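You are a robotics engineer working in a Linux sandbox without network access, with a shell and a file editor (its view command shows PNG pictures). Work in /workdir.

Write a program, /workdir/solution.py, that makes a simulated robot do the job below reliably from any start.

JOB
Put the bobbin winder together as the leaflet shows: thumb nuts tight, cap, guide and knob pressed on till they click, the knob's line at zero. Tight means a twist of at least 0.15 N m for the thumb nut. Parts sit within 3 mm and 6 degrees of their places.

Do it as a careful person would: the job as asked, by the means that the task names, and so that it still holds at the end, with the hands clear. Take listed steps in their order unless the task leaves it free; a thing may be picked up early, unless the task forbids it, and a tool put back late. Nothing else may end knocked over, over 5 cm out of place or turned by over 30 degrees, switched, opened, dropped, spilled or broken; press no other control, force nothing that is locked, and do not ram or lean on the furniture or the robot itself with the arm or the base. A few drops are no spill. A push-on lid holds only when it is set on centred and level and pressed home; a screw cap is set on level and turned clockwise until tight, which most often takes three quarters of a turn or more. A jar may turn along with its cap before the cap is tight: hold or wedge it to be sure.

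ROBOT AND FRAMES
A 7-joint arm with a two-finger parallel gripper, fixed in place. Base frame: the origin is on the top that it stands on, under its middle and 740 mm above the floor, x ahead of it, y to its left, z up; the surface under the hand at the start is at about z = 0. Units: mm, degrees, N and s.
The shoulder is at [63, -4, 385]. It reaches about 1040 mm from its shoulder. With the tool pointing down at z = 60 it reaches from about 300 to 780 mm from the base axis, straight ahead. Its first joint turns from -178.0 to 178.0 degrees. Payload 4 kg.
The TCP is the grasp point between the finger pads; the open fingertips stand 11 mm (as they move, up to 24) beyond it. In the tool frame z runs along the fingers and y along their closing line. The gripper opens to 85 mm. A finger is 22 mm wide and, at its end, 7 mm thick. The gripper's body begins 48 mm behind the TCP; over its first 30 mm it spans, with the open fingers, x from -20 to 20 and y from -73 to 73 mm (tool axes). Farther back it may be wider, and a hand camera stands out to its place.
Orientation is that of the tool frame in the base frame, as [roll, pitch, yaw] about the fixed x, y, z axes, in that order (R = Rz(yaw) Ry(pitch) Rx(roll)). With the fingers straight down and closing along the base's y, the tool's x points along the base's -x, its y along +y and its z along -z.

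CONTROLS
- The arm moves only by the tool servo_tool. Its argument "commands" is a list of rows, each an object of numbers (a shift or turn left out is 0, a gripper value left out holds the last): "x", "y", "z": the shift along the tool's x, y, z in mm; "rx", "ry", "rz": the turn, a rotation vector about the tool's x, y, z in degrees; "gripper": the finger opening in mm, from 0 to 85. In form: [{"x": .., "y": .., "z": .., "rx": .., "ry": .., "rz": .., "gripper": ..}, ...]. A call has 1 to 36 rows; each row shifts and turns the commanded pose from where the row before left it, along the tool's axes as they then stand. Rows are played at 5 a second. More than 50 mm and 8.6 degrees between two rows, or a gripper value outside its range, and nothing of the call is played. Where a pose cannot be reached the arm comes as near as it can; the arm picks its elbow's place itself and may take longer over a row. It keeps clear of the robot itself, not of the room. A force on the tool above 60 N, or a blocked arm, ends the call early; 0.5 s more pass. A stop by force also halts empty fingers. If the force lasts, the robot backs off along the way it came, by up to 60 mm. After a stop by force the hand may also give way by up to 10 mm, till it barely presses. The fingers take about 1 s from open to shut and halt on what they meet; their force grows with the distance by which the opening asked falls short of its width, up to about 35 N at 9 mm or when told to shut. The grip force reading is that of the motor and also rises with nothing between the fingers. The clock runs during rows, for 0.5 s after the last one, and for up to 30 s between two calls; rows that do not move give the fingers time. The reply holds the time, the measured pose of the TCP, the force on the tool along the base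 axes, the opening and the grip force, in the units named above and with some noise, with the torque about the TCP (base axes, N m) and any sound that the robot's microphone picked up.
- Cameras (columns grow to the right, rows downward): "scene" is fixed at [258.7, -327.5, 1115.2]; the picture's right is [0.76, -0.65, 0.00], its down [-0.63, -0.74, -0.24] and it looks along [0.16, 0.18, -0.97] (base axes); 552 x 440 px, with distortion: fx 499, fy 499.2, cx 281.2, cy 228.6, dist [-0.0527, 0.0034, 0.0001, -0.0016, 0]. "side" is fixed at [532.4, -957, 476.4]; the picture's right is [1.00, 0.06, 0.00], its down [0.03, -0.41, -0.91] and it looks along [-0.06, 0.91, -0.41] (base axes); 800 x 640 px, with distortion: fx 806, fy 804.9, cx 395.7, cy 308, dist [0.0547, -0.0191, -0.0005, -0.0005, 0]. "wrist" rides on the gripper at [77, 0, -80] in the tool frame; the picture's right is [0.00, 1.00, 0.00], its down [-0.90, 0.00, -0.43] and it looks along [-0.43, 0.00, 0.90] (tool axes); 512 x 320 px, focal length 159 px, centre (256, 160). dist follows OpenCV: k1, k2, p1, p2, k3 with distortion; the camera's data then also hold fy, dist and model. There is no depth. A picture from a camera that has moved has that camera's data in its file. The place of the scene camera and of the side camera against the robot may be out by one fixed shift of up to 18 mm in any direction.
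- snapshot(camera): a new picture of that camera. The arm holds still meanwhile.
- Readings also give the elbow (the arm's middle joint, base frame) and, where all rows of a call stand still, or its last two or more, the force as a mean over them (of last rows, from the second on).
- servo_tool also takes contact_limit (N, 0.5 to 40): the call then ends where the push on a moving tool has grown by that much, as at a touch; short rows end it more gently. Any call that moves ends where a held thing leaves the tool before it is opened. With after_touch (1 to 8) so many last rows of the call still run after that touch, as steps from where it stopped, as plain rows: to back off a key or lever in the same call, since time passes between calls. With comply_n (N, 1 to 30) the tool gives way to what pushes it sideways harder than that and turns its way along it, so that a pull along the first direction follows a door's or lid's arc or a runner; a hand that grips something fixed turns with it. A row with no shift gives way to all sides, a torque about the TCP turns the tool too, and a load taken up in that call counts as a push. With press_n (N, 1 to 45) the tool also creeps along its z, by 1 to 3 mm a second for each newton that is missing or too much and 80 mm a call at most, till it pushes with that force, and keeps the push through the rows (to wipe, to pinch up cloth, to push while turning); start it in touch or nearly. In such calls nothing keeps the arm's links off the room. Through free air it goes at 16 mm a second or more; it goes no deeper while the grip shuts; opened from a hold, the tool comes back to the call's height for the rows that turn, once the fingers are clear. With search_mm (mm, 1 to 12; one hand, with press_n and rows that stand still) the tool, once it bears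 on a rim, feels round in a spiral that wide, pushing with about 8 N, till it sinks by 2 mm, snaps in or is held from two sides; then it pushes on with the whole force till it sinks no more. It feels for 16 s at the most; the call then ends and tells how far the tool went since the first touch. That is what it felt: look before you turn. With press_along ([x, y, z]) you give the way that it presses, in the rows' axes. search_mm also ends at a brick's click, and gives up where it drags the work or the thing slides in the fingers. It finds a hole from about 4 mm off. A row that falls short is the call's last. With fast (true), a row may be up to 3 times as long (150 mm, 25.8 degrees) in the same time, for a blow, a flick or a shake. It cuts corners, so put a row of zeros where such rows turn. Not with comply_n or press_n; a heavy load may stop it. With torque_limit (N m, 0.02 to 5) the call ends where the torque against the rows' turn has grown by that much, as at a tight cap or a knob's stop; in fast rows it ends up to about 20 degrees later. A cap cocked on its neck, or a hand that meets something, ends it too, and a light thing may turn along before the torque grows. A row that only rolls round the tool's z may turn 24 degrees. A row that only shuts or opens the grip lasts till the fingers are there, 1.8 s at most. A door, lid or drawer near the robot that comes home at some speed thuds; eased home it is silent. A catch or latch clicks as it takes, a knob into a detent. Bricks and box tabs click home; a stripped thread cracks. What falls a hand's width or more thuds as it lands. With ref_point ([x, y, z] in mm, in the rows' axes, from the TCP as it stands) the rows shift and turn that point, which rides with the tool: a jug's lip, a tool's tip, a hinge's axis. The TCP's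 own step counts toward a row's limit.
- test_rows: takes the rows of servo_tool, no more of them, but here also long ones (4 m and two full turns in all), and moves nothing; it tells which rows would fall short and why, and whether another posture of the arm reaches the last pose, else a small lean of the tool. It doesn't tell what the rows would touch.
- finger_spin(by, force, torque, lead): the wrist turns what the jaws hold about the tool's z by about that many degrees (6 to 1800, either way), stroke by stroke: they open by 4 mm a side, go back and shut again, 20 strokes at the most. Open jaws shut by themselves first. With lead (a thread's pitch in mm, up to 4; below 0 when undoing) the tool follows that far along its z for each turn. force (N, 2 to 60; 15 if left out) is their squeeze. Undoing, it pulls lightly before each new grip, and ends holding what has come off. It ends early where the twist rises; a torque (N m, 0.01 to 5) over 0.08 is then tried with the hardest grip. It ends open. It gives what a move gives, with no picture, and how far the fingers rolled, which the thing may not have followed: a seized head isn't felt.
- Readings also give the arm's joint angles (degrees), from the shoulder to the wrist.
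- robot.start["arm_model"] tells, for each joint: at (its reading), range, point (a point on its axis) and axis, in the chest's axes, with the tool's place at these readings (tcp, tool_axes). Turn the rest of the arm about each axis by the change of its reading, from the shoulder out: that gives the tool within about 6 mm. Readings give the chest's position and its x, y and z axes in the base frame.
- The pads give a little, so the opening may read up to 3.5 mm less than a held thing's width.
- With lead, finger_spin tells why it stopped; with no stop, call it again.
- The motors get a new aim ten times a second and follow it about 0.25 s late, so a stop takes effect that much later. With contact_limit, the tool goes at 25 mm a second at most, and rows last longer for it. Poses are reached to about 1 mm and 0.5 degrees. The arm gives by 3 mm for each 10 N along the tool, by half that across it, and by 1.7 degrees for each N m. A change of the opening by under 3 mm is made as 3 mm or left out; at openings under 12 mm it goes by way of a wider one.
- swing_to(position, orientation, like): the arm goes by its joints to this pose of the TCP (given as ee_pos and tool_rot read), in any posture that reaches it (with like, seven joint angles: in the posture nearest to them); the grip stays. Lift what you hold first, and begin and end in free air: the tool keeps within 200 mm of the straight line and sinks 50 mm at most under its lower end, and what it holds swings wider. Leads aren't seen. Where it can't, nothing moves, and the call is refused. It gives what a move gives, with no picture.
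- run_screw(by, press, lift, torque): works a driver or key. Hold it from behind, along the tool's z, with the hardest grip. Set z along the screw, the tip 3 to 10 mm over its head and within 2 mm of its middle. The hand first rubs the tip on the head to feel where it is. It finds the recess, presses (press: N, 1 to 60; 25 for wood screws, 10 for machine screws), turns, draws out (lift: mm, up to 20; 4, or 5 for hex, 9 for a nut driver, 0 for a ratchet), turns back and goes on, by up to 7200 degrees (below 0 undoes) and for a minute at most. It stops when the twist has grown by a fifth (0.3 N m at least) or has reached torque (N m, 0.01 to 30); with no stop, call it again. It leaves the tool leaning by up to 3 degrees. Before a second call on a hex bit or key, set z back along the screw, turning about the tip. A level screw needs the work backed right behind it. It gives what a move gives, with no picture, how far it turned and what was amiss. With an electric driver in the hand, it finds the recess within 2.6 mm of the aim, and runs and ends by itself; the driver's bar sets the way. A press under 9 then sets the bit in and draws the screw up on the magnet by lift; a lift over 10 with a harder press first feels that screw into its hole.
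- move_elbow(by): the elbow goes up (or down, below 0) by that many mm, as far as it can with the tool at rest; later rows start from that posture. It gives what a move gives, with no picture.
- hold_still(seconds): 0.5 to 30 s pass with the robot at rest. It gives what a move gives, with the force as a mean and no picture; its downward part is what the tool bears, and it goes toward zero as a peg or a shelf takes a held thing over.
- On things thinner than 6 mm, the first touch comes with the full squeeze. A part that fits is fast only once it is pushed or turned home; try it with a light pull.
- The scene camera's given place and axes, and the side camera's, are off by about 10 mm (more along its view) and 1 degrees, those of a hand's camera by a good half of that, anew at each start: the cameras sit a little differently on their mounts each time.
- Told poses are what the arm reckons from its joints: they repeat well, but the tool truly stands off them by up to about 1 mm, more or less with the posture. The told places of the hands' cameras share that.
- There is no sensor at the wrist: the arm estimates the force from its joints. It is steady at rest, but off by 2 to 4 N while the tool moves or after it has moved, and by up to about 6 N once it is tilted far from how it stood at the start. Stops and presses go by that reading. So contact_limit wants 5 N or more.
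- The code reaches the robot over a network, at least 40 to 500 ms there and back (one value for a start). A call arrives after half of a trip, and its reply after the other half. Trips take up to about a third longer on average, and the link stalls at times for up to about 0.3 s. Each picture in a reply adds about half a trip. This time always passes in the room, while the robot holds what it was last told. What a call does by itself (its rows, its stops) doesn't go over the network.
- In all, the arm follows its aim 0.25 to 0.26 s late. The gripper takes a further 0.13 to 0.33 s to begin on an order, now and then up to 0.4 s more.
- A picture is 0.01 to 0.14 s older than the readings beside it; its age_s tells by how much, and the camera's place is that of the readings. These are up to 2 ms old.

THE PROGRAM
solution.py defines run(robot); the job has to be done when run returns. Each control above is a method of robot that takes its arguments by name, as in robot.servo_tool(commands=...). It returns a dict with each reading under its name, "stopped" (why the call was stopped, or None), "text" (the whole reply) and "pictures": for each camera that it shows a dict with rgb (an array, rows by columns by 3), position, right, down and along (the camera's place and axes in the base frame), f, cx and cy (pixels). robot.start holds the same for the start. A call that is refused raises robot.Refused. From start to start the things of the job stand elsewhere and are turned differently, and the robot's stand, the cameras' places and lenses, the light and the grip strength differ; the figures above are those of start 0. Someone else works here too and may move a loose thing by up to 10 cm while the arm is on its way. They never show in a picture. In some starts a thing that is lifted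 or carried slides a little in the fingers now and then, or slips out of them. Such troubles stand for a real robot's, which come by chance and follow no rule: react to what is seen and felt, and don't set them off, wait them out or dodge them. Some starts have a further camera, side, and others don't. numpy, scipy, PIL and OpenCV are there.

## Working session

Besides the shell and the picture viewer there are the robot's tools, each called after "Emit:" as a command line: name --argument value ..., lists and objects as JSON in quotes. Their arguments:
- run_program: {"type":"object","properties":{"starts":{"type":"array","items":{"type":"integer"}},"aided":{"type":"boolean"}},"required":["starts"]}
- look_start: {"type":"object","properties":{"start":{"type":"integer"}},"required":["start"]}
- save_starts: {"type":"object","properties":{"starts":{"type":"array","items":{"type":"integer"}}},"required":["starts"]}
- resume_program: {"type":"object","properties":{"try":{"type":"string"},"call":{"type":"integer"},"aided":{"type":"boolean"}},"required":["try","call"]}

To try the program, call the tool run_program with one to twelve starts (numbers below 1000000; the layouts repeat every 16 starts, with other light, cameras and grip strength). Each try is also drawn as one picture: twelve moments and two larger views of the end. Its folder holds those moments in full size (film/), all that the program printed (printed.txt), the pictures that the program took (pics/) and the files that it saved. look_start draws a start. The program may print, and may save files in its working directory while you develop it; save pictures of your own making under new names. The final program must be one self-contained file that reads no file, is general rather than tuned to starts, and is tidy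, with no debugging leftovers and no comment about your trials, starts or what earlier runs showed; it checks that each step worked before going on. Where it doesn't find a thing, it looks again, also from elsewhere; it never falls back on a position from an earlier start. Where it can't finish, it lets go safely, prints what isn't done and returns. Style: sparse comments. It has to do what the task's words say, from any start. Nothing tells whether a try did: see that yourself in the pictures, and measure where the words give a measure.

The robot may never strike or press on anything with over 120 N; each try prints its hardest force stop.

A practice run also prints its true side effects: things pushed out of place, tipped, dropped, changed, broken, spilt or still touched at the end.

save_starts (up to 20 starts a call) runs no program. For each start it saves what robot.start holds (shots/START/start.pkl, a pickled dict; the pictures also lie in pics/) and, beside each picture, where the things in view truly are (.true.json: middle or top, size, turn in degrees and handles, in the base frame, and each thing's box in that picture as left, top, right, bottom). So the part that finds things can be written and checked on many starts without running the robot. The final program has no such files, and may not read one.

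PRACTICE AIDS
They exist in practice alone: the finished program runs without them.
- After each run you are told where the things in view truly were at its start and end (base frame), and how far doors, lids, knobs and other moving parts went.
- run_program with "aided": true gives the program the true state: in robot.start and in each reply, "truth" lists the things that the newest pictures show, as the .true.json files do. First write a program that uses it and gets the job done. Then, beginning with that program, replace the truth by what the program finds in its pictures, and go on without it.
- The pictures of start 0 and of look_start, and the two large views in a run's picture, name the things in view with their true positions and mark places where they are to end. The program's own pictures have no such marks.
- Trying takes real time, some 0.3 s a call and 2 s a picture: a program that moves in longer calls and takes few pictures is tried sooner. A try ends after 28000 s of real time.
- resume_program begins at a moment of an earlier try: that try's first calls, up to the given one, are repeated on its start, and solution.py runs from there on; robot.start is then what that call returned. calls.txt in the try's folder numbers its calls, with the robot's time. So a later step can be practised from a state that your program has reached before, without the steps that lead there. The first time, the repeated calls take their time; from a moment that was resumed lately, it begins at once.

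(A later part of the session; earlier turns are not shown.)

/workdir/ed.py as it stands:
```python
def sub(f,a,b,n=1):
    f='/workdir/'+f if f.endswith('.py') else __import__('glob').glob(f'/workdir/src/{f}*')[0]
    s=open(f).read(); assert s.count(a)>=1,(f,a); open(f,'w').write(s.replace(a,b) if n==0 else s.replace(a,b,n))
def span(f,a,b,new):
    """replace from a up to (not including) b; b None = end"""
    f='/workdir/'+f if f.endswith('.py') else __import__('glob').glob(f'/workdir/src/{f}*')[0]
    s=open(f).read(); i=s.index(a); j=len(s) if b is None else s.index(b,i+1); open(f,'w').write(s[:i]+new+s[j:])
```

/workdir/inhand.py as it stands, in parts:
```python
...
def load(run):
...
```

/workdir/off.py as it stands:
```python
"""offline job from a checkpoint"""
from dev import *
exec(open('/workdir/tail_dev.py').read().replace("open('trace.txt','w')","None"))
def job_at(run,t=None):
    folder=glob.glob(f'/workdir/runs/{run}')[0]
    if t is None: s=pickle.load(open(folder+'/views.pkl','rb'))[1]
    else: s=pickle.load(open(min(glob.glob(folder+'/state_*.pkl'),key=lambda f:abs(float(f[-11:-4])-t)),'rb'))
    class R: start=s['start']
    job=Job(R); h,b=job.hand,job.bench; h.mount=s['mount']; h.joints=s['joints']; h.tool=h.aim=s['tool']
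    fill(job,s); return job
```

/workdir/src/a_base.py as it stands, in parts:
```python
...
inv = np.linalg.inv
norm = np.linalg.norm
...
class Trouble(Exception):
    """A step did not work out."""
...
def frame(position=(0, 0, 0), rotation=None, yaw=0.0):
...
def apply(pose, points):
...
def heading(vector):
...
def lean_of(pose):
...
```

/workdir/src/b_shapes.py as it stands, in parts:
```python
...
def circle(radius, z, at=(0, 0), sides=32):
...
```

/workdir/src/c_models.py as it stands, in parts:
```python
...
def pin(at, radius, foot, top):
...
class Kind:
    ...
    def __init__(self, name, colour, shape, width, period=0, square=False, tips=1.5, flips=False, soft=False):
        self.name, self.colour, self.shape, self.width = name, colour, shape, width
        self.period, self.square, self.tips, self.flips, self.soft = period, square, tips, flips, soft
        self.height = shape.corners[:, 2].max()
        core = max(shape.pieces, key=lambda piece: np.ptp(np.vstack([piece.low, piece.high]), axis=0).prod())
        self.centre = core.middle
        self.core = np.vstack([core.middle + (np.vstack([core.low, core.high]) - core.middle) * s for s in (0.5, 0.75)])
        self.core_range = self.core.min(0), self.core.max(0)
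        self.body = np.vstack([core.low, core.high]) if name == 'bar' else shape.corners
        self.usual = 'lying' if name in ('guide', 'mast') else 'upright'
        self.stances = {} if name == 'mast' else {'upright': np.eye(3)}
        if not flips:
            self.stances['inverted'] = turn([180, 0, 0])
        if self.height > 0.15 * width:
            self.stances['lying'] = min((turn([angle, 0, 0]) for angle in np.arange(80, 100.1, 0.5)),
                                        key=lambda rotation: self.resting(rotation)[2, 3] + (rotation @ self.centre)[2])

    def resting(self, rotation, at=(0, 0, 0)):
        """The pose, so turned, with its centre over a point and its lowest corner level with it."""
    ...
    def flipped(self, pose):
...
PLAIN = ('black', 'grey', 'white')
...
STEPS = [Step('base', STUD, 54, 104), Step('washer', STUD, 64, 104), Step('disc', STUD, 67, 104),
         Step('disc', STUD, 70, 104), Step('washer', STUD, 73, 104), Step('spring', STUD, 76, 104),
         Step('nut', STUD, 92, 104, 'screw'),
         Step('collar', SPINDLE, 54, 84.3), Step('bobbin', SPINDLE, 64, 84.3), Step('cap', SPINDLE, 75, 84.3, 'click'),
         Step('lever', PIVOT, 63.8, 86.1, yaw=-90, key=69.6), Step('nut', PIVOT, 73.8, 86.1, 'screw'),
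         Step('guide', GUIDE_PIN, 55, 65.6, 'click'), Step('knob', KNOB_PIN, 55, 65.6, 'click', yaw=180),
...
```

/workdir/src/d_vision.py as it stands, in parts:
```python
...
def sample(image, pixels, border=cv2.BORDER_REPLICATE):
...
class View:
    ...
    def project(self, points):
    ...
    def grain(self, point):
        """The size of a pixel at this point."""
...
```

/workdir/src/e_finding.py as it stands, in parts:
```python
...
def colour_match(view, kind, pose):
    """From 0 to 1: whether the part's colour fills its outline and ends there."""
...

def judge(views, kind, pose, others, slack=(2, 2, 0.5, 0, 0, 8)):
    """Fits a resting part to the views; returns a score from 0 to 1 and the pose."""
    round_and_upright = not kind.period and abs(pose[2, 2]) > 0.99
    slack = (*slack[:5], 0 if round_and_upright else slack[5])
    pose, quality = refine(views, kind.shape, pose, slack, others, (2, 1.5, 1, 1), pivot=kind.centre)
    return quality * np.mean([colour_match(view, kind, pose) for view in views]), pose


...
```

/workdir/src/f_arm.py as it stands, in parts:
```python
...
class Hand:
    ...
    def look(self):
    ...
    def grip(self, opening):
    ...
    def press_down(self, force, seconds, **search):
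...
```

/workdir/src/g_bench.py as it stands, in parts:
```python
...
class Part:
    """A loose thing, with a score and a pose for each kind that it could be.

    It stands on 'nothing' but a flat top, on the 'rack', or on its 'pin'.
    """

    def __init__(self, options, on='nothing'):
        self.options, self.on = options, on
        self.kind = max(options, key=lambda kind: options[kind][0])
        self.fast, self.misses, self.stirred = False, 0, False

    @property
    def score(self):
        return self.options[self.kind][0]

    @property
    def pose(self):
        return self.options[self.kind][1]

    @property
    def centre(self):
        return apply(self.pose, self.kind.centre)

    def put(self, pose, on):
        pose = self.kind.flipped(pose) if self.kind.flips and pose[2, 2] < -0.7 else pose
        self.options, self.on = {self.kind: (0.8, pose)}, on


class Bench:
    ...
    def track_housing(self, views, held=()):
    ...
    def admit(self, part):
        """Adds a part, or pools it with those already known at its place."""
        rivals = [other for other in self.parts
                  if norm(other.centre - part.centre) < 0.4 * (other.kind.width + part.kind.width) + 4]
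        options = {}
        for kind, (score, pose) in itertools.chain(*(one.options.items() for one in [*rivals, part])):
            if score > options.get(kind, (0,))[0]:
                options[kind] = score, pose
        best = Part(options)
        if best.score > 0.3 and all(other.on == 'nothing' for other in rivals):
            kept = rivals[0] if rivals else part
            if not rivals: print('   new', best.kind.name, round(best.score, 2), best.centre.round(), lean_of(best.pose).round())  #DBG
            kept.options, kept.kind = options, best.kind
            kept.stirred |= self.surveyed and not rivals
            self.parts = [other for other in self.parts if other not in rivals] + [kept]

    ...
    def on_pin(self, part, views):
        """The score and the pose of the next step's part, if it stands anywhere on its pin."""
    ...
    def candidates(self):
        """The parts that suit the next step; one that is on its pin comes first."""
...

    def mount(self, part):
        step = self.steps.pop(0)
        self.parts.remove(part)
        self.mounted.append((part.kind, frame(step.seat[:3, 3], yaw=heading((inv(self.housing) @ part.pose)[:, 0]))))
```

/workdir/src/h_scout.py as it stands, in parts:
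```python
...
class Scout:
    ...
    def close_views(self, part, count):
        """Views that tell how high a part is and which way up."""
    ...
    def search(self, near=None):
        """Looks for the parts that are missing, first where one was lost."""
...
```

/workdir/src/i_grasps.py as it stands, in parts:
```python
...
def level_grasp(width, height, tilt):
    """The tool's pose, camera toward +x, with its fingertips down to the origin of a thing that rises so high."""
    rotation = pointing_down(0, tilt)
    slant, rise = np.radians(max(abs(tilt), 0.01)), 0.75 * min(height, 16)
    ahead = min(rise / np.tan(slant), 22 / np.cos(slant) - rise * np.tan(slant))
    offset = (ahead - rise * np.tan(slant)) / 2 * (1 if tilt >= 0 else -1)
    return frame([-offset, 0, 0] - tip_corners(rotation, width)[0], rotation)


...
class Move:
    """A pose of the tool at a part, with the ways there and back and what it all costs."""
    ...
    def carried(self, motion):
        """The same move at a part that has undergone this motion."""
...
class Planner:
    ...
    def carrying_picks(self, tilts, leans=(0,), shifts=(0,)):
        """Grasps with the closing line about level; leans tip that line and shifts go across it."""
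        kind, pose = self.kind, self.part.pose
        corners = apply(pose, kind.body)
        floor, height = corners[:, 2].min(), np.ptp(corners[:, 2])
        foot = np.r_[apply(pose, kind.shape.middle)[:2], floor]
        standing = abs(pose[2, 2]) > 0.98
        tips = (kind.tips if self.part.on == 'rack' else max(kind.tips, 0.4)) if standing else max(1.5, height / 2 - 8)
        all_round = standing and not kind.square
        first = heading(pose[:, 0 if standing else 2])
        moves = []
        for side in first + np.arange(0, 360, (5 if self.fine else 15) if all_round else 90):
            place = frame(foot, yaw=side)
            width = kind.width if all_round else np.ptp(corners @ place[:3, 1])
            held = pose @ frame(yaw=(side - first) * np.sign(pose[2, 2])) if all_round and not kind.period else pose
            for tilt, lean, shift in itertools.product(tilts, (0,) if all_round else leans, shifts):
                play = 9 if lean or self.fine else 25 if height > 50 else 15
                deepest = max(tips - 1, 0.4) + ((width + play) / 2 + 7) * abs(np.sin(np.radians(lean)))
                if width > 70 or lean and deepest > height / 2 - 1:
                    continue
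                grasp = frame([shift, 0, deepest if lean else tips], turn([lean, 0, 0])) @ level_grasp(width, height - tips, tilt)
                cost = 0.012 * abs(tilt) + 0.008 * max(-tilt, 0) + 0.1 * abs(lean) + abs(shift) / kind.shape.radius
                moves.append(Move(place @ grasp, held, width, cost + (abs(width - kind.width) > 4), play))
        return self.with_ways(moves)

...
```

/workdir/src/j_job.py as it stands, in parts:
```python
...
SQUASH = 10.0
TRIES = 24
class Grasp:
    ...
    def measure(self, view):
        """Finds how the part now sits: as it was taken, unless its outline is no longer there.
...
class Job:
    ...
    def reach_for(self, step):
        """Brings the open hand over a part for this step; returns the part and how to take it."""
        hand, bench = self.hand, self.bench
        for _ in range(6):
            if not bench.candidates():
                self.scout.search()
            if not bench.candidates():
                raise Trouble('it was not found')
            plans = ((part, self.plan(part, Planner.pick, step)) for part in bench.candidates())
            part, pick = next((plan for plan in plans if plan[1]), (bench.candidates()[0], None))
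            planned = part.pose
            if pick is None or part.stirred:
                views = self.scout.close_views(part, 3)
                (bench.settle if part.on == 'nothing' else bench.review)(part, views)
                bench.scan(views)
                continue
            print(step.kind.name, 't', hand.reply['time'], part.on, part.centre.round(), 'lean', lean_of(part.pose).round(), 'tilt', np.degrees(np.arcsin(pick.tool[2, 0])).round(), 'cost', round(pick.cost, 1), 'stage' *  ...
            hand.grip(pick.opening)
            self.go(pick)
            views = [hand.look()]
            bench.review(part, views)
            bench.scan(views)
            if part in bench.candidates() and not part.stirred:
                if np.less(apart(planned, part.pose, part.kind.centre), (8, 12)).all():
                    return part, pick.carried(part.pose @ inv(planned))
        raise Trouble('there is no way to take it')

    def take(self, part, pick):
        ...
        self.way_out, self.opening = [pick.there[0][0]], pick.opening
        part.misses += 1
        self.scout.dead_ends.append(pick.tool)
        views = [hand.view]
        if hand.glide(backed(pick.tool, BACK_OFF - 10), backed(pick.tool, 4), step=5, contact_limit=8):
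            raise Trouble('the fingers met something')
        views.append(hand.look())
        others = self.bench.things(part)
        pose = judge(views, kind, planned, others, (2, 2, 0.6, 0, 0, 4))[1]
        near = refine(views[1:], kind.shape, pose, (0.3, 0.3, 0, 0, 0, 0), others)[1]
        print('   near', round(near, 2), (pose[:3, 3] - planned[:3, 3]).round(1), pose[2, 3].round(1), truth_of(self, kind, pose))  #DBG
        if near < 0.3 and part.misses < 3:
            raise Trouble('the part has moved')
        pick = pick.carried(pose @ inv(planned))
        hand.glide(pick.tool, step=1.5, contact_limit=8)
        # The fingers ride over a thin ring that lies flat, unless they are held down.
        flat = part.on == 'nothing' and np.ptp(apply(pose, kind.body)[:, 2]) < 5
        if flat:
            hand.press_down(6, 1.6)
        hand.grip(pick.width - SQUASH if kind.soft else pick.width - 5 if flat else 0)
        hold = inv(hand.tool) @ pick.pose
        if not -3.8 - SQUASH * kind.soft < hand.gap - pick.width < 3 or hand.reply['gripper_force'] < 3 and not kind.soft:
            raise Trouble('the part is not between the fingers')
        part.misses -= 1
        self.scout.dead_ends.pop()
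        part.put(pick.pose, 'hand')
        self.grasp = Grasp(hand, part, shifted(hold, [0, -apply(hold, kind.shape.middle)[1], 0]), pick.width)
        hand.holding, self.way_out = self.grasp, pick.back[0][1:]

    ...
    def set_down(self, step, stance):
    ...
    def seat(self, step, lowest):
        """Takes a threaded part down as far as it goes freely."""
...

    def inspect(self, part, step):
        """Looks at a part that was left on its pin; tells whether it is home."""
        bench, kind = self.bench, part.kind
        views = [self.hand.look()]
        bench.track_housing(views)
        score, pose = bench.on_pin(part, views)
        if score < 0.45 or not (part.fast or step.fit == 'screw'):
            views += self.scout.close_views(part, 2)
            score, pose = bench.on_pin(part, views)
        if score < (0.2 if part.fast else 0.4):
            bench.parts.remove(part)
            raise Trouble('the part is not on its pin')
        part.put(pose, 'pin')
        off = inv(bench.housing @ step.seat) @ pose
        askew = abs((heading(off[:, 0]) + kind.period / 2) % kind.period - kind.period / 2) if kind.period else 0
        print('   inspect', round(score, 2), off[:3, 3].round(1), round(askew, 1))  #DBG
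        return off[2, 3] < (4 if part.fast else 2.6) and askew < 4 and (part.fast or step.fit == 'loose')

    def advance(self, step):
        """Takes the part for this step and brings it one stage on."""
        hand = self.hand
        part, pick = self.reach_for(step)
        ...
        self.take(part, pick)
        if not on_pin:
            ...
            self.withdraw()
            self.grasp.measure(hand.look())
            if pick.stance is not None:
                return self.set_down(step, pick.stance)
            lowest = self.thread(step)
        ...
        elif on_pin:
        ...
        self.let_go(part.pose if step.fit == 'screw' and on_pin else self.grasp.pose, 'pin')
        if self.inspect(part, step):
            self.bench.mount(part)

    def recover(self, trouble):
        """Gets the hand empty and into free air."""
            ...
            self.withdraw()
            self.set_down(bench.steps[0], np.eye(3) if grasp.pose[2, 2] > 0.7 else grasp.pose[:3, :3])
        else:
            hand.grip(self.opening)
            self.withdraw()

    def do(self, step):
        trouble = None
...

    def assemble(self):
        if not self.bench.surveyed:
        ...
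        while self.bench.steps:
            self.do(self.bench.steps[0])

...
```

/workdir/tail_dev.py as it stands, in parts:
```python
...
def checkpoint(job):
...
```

```bash
cd /workdir && cat > /tmp/e.py <<'EOF'
from ed import *
sub('e','def judge(','''def hole_match(view, kind, pose):
    """For a part with a blind hole: 1 unless a dark middle shows at the wrong end, or none at the right one."""
    eye = apply(inv(pose), view.eye)
    end = np.clip(eye[2], 0, kind.height)
    if not kind.blind or abs(eye[2] - end) < 0.35 * norm(eye) or view.grain(pose[:3, 3]) > 1.5:
        return 1.0
    middle, rim = (sample(view.light, view.project(apply(pose, circle(radius, end)))) for radius in (1, 0.35 * kind.width))
    HOLES.append((end == 0, round(float(middle.min() / np.median(rim)), 2)))  #DBG
    return 1.0 if (middle.min() < 0.75 * np.median(rim)) == (end == 0) else 0.6


HOLES = []  #DBG
def judge(''')
sub('e','np.mean([colour_match(view, kind, pose) for view in views])','np.mean([colour_match(view, kind, pose) * hole_match(view, kind, pose) for view in views])')
sub('c',"        self.height = shape.corners[:, 2].max()\n","        self.height, self.blind = shape.corners[:, 2].max(), name in ('cap', 'guide', 'knob')\n")
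EOF
python /tmp/e.py; cat > t34.py <<'EOF'
from off import *
from inhand import load
for run in sorted(glob.glob('runs/021*')+glob.glob('runs/016_start[0-4]')):
    LOG,state=load(run[5:]); out=[]
    for i in range(2,len(LOG)):
        e=LOG[i]
        if e['step']>=len(STEPS) or e['hold'] is None or LOG[i-1]['hold'] is not None: continue
        k=STEPS[e['step']].kind
        if not k.blind: continue
        V=[LOG[i-2]['view'](),LOG[i-1]['view']()]; pose=V[1].tool@frame([0,0,4])@e['hold']
        if pose[2,3]>50: continue
        r=[]
        for p in (pose,k.flipped(pose)):
            p=k.resting(p[:3,:3],apply(p,k.centre)*[1,1,0]); HOLES.clear(); s,p=judge(V,k,p,(),(2,2,.6,0,0,4)); r.append(f"{s:.2f}"+''.join(f"{'H' if a else 't'}{b}" for a,b in HOLES))
        out.append(f"{k.name}{lean_of(pose):.0f} "+'/'.join(r))
    print(run[5:],' | '.join(out).replace('0.','.'))
EOF
OMP_NUM_THREADS=1 python t34.py
```

```text
016_start0 cap1 .68t.88t.59/.41H.98H.99 | guide90 .82t.94/.36H1.04H1.0 | guide90 .65t.9t.99/.38H.94H1.01 | knob0 .63t.88t.74/.37H.85H.84
016_start1 cap0 .84t.99t.9/.40H1.0H1.05 | guide90 .71/.49 | guide90 .44/.37 | knob0 .63t.91t.94/.35H.91H.94
016_start2 cap0 .65t.98t.72/.36H1.08H1.0 | guide90 .73t.9t.98/.39H.94H1.0 | knob0 .88t1.37/.43H1.24H.91
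016_start4 cap1 .77t.91t.83/.36H1.01H1.0 | guide90 .51/.42 | knob0 .71t1.42t1.12/.40H1.42H1.14
021_start10 cap1 .66t.87t.64/.27H.86H.63 | guide90 .63t.87t.92/.29H.9H.91 | guide90 .51t.74t1.06/.26H.79H1.04 | knob1 .61t1.3t1.03/.29H1.39H1.04 | knob0 .86t1.0t.9/.39H.95H.91
021_start12 cap0 .88t1.24t1.25/.43H1.6H1.87 | guide90 .65/.58 | guide90 .41H.96H.96/.79t.97t.88 | guide90 .71t.84t.81/.37H.83H.84 | guide179 .44H1.0/.81t1.06 | guide90 .67t.75/.42H.88 | knob0 .75t.96t1.01/.41H1.0H.98 | knob180 .54H.1/.39t.44 | knob90 .62H.09H.03/.37t.22t.04 | knob90 .68H.67H.13/.52t.17 | knob90 .65/.59 | knob0 .84t.89t.89/.44H.88H.83
021_start3 cap0 .91t1.21t1.33/.41H1.38H1.92 | cap0 .90t1.19t1.28/.39H1.58H1.8 | guide90 .71t.92t.96/.36H.91H.94 | guide89 .70t.85t.94/.38H.88H.93 | knob0 .57t.83t.61/.52H.84H.47 | knob1 .70t.87t.93/.37H.86H.84
021_start5 cap0 .65t.95t.74/.17H.9H.81 | guide90 .68H.17/.56t1.02 | guide90 .46t.86t.96/.30H.92H.98 | knob0 .77t1.02t.95/.35H1.03H.97 | knob179 .62H.46/.45t.67 | knob90 .67t2.02/.36H1.39H1.44 | knob89 .72t1.25t1.04/.39H1.48H1.13 | knob0 .25t.01t.0/.50H.0H.0 | knob0 .39t.01t.0/.70H.0H.0
021_start7 cap0 .90t1.04t1.01/.26H1.07H1.07 | cap90 .90/.71 | cap0 .86t.98t.93/.38H1.02H.99 | guide90 .83H.31H.43/.69t1.1 | guide90 .62t.91t.91/.33H.89H.87 | knob0 .67t.91t.89/.32H.91H.93 | knob180 .47H.08H.65/.16t.07t.67 | knob90 .60/.52 | knob0 .81t1.14t.88/.40H1.38H1.38
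021_start8 cap1 .80t.96t1.09/.24H.98H1.05 | guide89 .59t.89/.34H.98H.9 | guide90 .68t.89t.95/.35H.88H.98 | knob0 .63t1.72/.43H1.81
```

```bash
cd /workdir && cat > /tmp/e.py <<'EOF'
from ed import *
sub('e',"    HOLES.append((end == 0, round(float(middle.min() / np.median(rim)), 2)))  #DBG\n","")
sub('e',"HOLES = []  #DBG\n","")
sub('e',"middle.min() < 0.75 * np.median(rim)","middle.min() < 0.55 * np.median(rim)")
# take
sub('j','''        pose = judge(views, kind, planned, others, (2, 2, 0.6, 0, 0, 4))[1]
''','''        score, pose = judge(views, kind, planned, others, (2, 2, 0.6, 0, 0, 4))
''')
sub('j','''        pick = pick.carried(pose @ inv(planned))
''','''        if not kind.flips and part.on == 'nothing' and part.misses < 3:
            part.stirred = judge(views, kind, kind.flipped(pose), others)[0] > score + 0.08
            if part.stirred:
                raise Trouble('the part lies the other way round')
        pick = pick.carried(pose @ inv(planned))
''')
sub('j','''        flat = part.on == 'nothing' and np.ptp(apply(pose, kind.body)[:, 2]) < 5
        if flat:
            hand.press_down(6, 1.6)
        hand.grip(pick.width - SQUASH if kind.soft else pick.width - 5 if flat else 0)
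''','''        if part.flat:
            hand.press_down(8, 1.6)
        hand.grip(pick.width - SQUASH if kind.soft else pick.width - 5 if part.flat else 0)
''')
sub('j','''        part.misses -= 1
        self.scout.dead_ends.pop()
''','''        part.misses -= 1
''')
sub('j','''            self.grasp.measure(hand.look())
            if pick.stance''','''            self.grasp.measure(hand.look())
            self.scout.dead_ends.pop()
            if pick.stance''')
sub('g','''    def put(self, pose, on):''','''    @property
    def flat(self):
        return self.on == 'nothing' and np.ptp(apply(self.pose, self.kind.body)[:, 2]) < 5

    def put(self, pose, on):''')
sub('g','''        rivals = [other for other in self.parts
                  if norm(other.centre - part.centre) < 0.4 * (other.kind.width + part.kind.width) + 4]
''','''
        def is_same(other):
            colours, widths = {other.kind.colour, part.kind.colour}, (other.kind.width, part.kind.width)
            alike = len(colours) == 1 or colours <= set(PLAIN)
            return norm(other.centre - part.centre) < (0.4 * sum(widths) + 4 if alike else 0.5 * max(widths) + 2)

        rivals = list(filter(is_same, self.parts))
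''')
sub('g','''    def mount(self, part):
        step = self.steps.pop(0)
        self.parts.remove(part)
        self.mounted.append((part.kind, frame(step.seat[:3, 3], yaw=heading((inv(self.housing) @ part.pose)[:, 0]))))''','''    def tick_off(self):
        """Counts the next step as done if its part was last seen home on its pin."""
        step = self.steps[0]
        part, period = next((part for part in self.parts if part.on == 'pin'), None), step.kind.period or 1
        if part is None or part.stirred or not part.fast and step.fit != 'loose':
            return False
        off = inv(self.housing @ step.seat) @ part.pose
        askew = abs((heading(off[:, 0]) + period / 2) % period - period / 2)
        print('   tick', round(part.score, 2), off[:3, 3].round(1), round(askew, 1))  #DBG
        if off[2, 3] > (4 if part.fast else 2.6) or askew > 4:
            return False
        self.parts.remove(part)
        self.mounted.append((part.kind, self.steps.pop(0).seat @ frame(yaw=heading(off[:, 0]))))
        return True''')
span('j','    def inspect','    def advance','''    def inspect(self, part, step):
        """Finds how a part sits that was left on its pin."""
        bench, part.stirred = self.bench, True
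        views = [self.hand.look()]
        bench.track_housing(views)
        score, pose = bench.on_pin(part, views)
        if score < 0.45 or not (part.fast or step.fit == 'screw'):
            views += self.scout.close_views(part, 2)
            score, pose = bench.on_pin(part, views)
        if score < (0.2 if part.fast else 0.4):
            bench.parts.remove(part)
            raise Trouble('the part is not on its pin')
        part.put(pose, 'pin')
        part.stirred = False

''')
sub('j','''        if self.inspect(part, step):
            self.bench.mount(part)
''','''        self.inspect(part, step)
''')
sub('j','''            if not bench.candidates():
                self.scout.search()
            if not bench.candidates():
                raise Trouble('it was not found')
            plans''','''            if not bench.candidates():
                raise Trouble('it is not where it was seen')
            plans''')
span('j','    def do(self','    def assemble','''    def do_next(self):
        trouble, searches = None, 0
        for _ in range(TRIES):
            checkpoint(self) if trouble is None else None  #DBG
            try:
                if trouble:
                    trouble = self.recover(trouble)
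                elif self.bench.candidates():
                    self.advance(self.bench.steps[0])
                elif (searches := searches + 1) < 6:
                    self.scout.search()
            except Trouble as error:
                print('   TROUBLE', self.hand.reply['time'], error)  #DBG
                trouble = error
            if not trouble and self.bench.tick_off():
                return
        raise trouble or Trouble('it does not go home' if self.bench.candidates() else 'it was not found')

''')
sub('j','self.do(self.bench.steps[0])','self.do_next()')
sub('j','''            self.set_down(bench.steps[0], np.eye(3) if grasp.pose[2, 2] > 0.7 else grasp.pose[:3, :3])
''','''            self.set_down(bench.steps[0], np.eye(3) if grasp.pose[2, 2] > 0.7 else grasp.pose[:3, :3])
            grasp.part.stirred = True
''')
# grasps
sub('i','''            width = kind.width if all_round else np.ptp(corners @ place[:3, 1])
''','''            width = kind.width if all_round else np.ptp(corners @ place[:3, 1])
            if not kind.square and abs(place[:3, 1] @ pose[:3, 2]) < 0.1:
                width = kind.width
''')
sub('i',"play = 9 if lean or self.fine else 25 if height > 50 else 15","play = 25 if height > 60 else 9 if lean or self.fine or self.part.flat else 15")
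sub('i','''                moves.append(Move(place @ grasp, held, width, cost + (abs(width - kind.width) > 4), play))''','''                cost += (abs(width - kind.width) > 4) + self.part.flat * 0.05 * abs(tilt)
                moves.append(Move(place @ grasp, held, width, cost, play))''')
sub('i','0.75 * min(height, 16)','0.75 * min(height, 16) if height > 3 else 0.5')
sub('i','''(kind.tips if self.part.on == 'rack' else max(kind.tips, 0.4))''','''(max(kind.tips, 0.4) if self.part.on == 'nothing' else kind.tips)''')
EOF
python /tmp/e.py; grep -n "def settle" -A3 src/g_bench.py | head; grep -h "review" runs/021*/log.txt | python -c "
import sys,re,collections
D=collections.defaultdict(list)
for l in sys.stdin:
    d=eval(l[l.index('{'):l.index('}')+1]); k=max(d,key=d.get); D[k].append(d[k])
for k,v in D.items(): print(k,len(v),sorted(v)[:6])
"; grep -h "settled" runs/021*/log.txt | awk '{printf "%s(%s) ",$2,$NF}'
```

```text
170:    def settle(self, part, views):
171-        """Finds out how a part rests that has been dropped or moved."""
172-        kind, others = part.kind, self.things(part)
173-        floor = apply(part.pose, kind.shape.corners)[:, 2].min()
base 7 [0.76, 0.79, 0.8, 0.8, 0.83, 0.84]
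washer 26 [0.03, 0.03, 0.03, 0.03, 0.04, 0.04]
disc 19 [0.67, 0.67, 0.71, 0.72, 0.73, 0.76]
collar 12 [0.77, 0.78, 0.79, 0.79, 0.81, 0.81]
bobbin 7 [0.72, 0.77, 0.79, 0.81, 0.83, 0.9]
cap 9 [0.79, 0.81, 0.86, 0.87, 0.88, 0.88]
lever 18 [0.73, 0.73, 0.76, 0.78, 0.79, 0.8]
nut 18 [0.61, 0.7, 0.72, 0.73, 0.73, 0.73]
guide 15 [0.53, 0.57, 0.61, 0.62, 0.66, 0.66]
knob 23 [0.43, 0.45, 0.57, 0.66, 0.66, 0.67]
pad 10 [0.74, 0.74, 0.75, 0.75, 0.77, 0.77]
holder 7 [0.59, 0.67, 0.68, 0.68, 0.71, 0.72]
cone 16 [0.57, 0.64, 0.69, 0.71, 0.72, 0.74]
mast 19 [0.02, 0.02, 0.14, 0.22, 0.25, 0.26]
bar 15 [0.54, 0.57, 0.57, 0.58, 0.59, 0.6]
spring 3 [0.69, 0.74, 0.8]
0.65(3) 0.48(3) 0.57(3) 0.5(3) 0.52(3) 0.75(3) 0.6(3) 0.53(3) 0.49(3) 0.62(3) 0.49(3) 0.82(3) 0.82(3) 0.89(3) 0.85(3) 0.89(3) 0.81(3) 0.76(3) 0.77(3) 0.67(3) 0.73(3) 0.61(3) 0.73(3) 0.53(3) 0.59(3) 0.7(3) 0.56(3) 0.65(3) 0.68(3) 0.74(3) 0.48(3) 0.67(3) 0.65(3) 0.73(3) 0.87(3) 0.77(3) 0.81(3) 0.77(3) 0.7(3) 0.74(3) 0.7(3) 0.64(3) 0.64(3) 0.86(3) 0.78(3) 0.75(3) 0.81(3) 0.69(3) 0.65(3) 0.7(3) 0.76(3) 0.55(3) 0.77(3) 0.67(3) 0.71(3) 0.69(3) 0.65(3) 0.85(3) 0.91(3) 0.6(3) 0.76(3) 0.64(3) 0.68(3) 0.81(3) 0.69(3) 0.78(3) 0.77(3) 0.83(3) 0.81(3) 0.73(3) 0.71(3) 0.62(3) 0.72(3) 0.48(3) 0.48(3) 0.65(3) 0.67(3) 0.58(3) 0.65(3) 0.69(3) 
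```

```bash
cd /workdir && ls && wc -l src/* && cat dv.sh tail_dev.py build.py
```

```text
__pycache__
ba.py
ba0.pkl
build.py
ck.py
dev.py
dg.py
dv.sh
e1.py
e2.py
e3.py
e4.py
ed.py
fake.py
inhand.py
lg.sh
mont.py
off.py
pics
rc.py
resume.txt
runs
shots
show.py
solution.py
src
src_old1
src_old2
src_old3
src_old4
start0
sv.pkl
t1.py
t10.py
t11.py
t12.py
t13.py
t14.py
t15.py
t16.py
t17.py
t18.py
t19.py
t2.py
t20.py
t21.py
t22.py
t23.py
t24.py
t25.py
t26.py
t27.py
t28.py
t29.py
t3.py
t30.py
t31.py
t32.py
t33.py
t34.py
t4.py
t5.py
t6.py
t7.py
t8.py
t9.py
tail_dev.py
tail_survey.py
tc.sh
tr.py
v
x_ref.py
x_survey.py
x_thin.py
xl.py
    80 src/a_base.py
   130 src/b_shapes.py
   134 src/c_models.py
   237 src/d_vision.py
   299 src/e_finding.py
   317 src/f_arm.py
   244 src/g_bench.py
   155 src/h_scout.py
   240 src/i_grasps.py
   380 src/j_job.py
  2216 total
#!/bin/bash
# dv.sh 'python settings' : dev build with overrides
cd /workdir; python build.py tail_dev.py; echo "$1" >> solution.py


import pickle,os,glob,time,traceback
np.set_printoptions(precision=2,suppress=True,linewidth=200)
AIM_ERROR=0.0; TRIES=10
DROP_P=0.0; DROP_KINDS=None; SKIP=True; DICE=np.random.default_rng(); DROPPED=set()
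def maybe_drop(hand,joints):
    if not hand.holding or not JOB: return
    n=len(STEPS)-len(JOB[0].bench.steps); kind=STEPS[n].kind
    if n in DROPPED or DROP_KINDS and kind.name not in DROP_KINDS or DICE.random()>DROP_P: return
    DROPPED.add(n); q=hand.joints+(joints-hand.joints)*DICE.uniform(0.02,0.8); hand.swing(q)
    way=hand.arm.forward(joints[None])[0][0][:3,3]-hand.tool[:3,3]; way=way/norm(way)*min(12,norm(way)/5)
    rows=rows_through([shifted(hand.tool,way*i) for i in range(5)]); rows[0]['gripper']=float(min(85,hand.gap+8))
    print('   DROP',kind.name,'from',hand.holding.pose[:3,3].round()); hand.holding=None
    hand.call('servo_tool',commands=rows); raise Lost('dropped on purpose')
LOG=[]; JOB=[]; CALLS=open('trace.txt','w')
def trace(hand,name,a):
    r=hand.reply; extra={k:v for k,v in a.items() if k not in('commands','position','orientation','like')}
    head=[l for l in r['text'].splitlines() if not l.startswith(('time:','ee_pos','tool_rot','contact_force','moment','finger_gap','gripper_force','joint angles','elbow','chest','joints allow','mean force','stopped'))]
    print(r['time'],name,len(a.get('commands',[])),extra,r['ee_pos'],'F',r['contact_force'],'M',r['moment'],'gap',r['finger_gap'],r['gripper_force'],str(r['stopped'])[:90],head,np.round(hand.joints).astype(int).tolist() if name=='swing_to' else '',file=CALLS,flush=True)
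NAMES=dict(base='tension base',washer='felt washer',disc='tension disc',spring='tension spring',nut='thumb nut',collar='drive collar',bobbin='empty bobbin',lever='stop lever',pad='felt pad',holder='cone holder',cone='quilting thread cone',mast='square mast',bar='eyelet bar',cap='cap',guide='guide',knob='knob')
def truth_of(job,kind,pose):
    th=LOG[-1]['truth'] or []
    if isinstance(th,dict): th=th.get('things',[])
    c=apply(pose,kind.shape.middle); L=[t for t in th if NAMES[kind.name] in t['name'] and 'centre' in t and norm(np.subtract(t['centre'],c))<30]
    if not L: return ''
    t=min(L,key=lambda t:norm(np.subtract(t['centre'],c)))
    return f"T{(job.hand.tool[:3,:3].T@np.subtract(t['centre'],c)).round(1)} tilt {t['tilt']}/{lean_of(pose):.0f}"
def keep(hand,reply):
    j=JOB[0]; picture=reply['pictures']['wrist']
    LOG.append(dict(truth=reply.get('truth'),taken=None if j.grasp is None else j.grasp.taken,picture=picture,tool=hand.tool,gap=hand.gap,time=hand.reply['time'],step=len(STEPS)-len(j.bench.steps),hold=None if j.grasp is None else j.grasp.hold))
def state_of(job):
    b=job.bench
    return dict(start=job.start0,time=job.hand.reply['time'],mount=job.hand.mount,camera=job.hand.camera,joints=job.hand.joints,tool=job.hand.tool,wood=job.hand.wood,home=job.scout.home,outline=b.outline,housing=b.housing,leaflet=b.leaflet,rack=b.rack,
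      parts=[({k.name:v for k,v in p.options.items()},p.on,p.kind.name,p.fast) for p in b.parts],mounted=[(k.name,p) for k,p in b.mounted],done=len(STEPS)-len(b.steps))
def checkpoint(job):
    job.hand.wait(); s=state_of(job); pickle.dump(s,open(f"state_{s['time']:07.1f}.pkl",'wb'))
def restore(robot):
    t=robot.start['time']; folder=open('/workdir/resume.txt').read().strip()
    f=min(glob.glob(f'/workdir/runs/{folder}/state_*.pkl'),key=lambda f:abs(float(f[-11:-4])-t)); s=pickle.load(open(f,'rb')); print('resume',f,t)
    class R: start=s['start']
    job=Job(R); h,b=job.hand,job.bench; h.robot=robot; h.note(robot.start); h.aim=h.tool; h.mount=s['mount']; h.view.pose=h.view.told@h.mount; job.start0=s['start']
    fill(job,s); return job
def fill(job,s):
    b=job.bench; b.outline,b.housing,b.leaflet,b.rack=s['outline'],s['housing'],s['leaflet'],s['rack']
    for o,r,n,fast in s['parts']:
        p=Part({KINDS[k]:v for k,v in o.items()},r); p.kind=KINDS[n]; p.fast=fast; b.parts.append(p)
    b.mounted=[(KINDS[k],p) for k,p in s['mounted']]; b.steps=STEPS[s['done']:]; b.surveyed=True
def run(robot):
    if robot.start['time']>0: job=restore(robot)
    else: job=Job(robot); job.start0=dict(robot.start)
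    JOB.append(job); keep(job.hand,job.start0)
    import builtins; out=open('log.txt','w'); quiet=builtins.print
    def both(*a,**k):
        if 'file' in k: return quiet(*a,**k)
        quiet(*a,file=out,flush=True)
        if not str(a[0]).startswith('   ') and (not LOUD or 0): pass
    LOUD=False; globals()['print']=both
    while job.bench.steps:
        try: job.assemble()
        except Trouble as e:
            s=job.bench.steps[0]; print('END',e); quiet('END',s.kind.name,e)
            if not SKIP or not job.bench.surveyed: break
            job.retire(); n=len(STEPS)-len(job.bench.steps)
            b=job.bench
            while b.steps and np.allclose(b.steps[0].seat[:2,3],s.seat[:2,3]):
                p=b.share_out()[0]; b.steps.pop(0)
                if p: b.parts.remove(p); b.mounted.append((p.kind,inv(b.housing)@p.pose))
        except Exception: print(traceback.format_exc()); quiet(traceback.format_exc()[-600:]); break
    job.retire()
    quiet('left',len(job.bench.steps),'cpu',round(time.process_time()))
    pickle.dump((LOG,state_of(job)),open('views.pkl','wb'))
import glob,sys,re
def build(tail=None,final=False):
    s='\n\n'.join(open(f).read() for f in sorted(glob.glob('/workdir/src/*.py')))
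    if final: s=''.join(l for l in s.splitlines(True) if '#DBG' not in l)
    if tail: s+=open(tail).read()
    compile(s,'solution.py','exec'); open('/workdir/solution.py','w').write(s); print(len(s.splitlines()),'lines')
if __name__=='__main__':
    a=sys.argv[1]
    build(None,True) if a=='final' else build(a)
```

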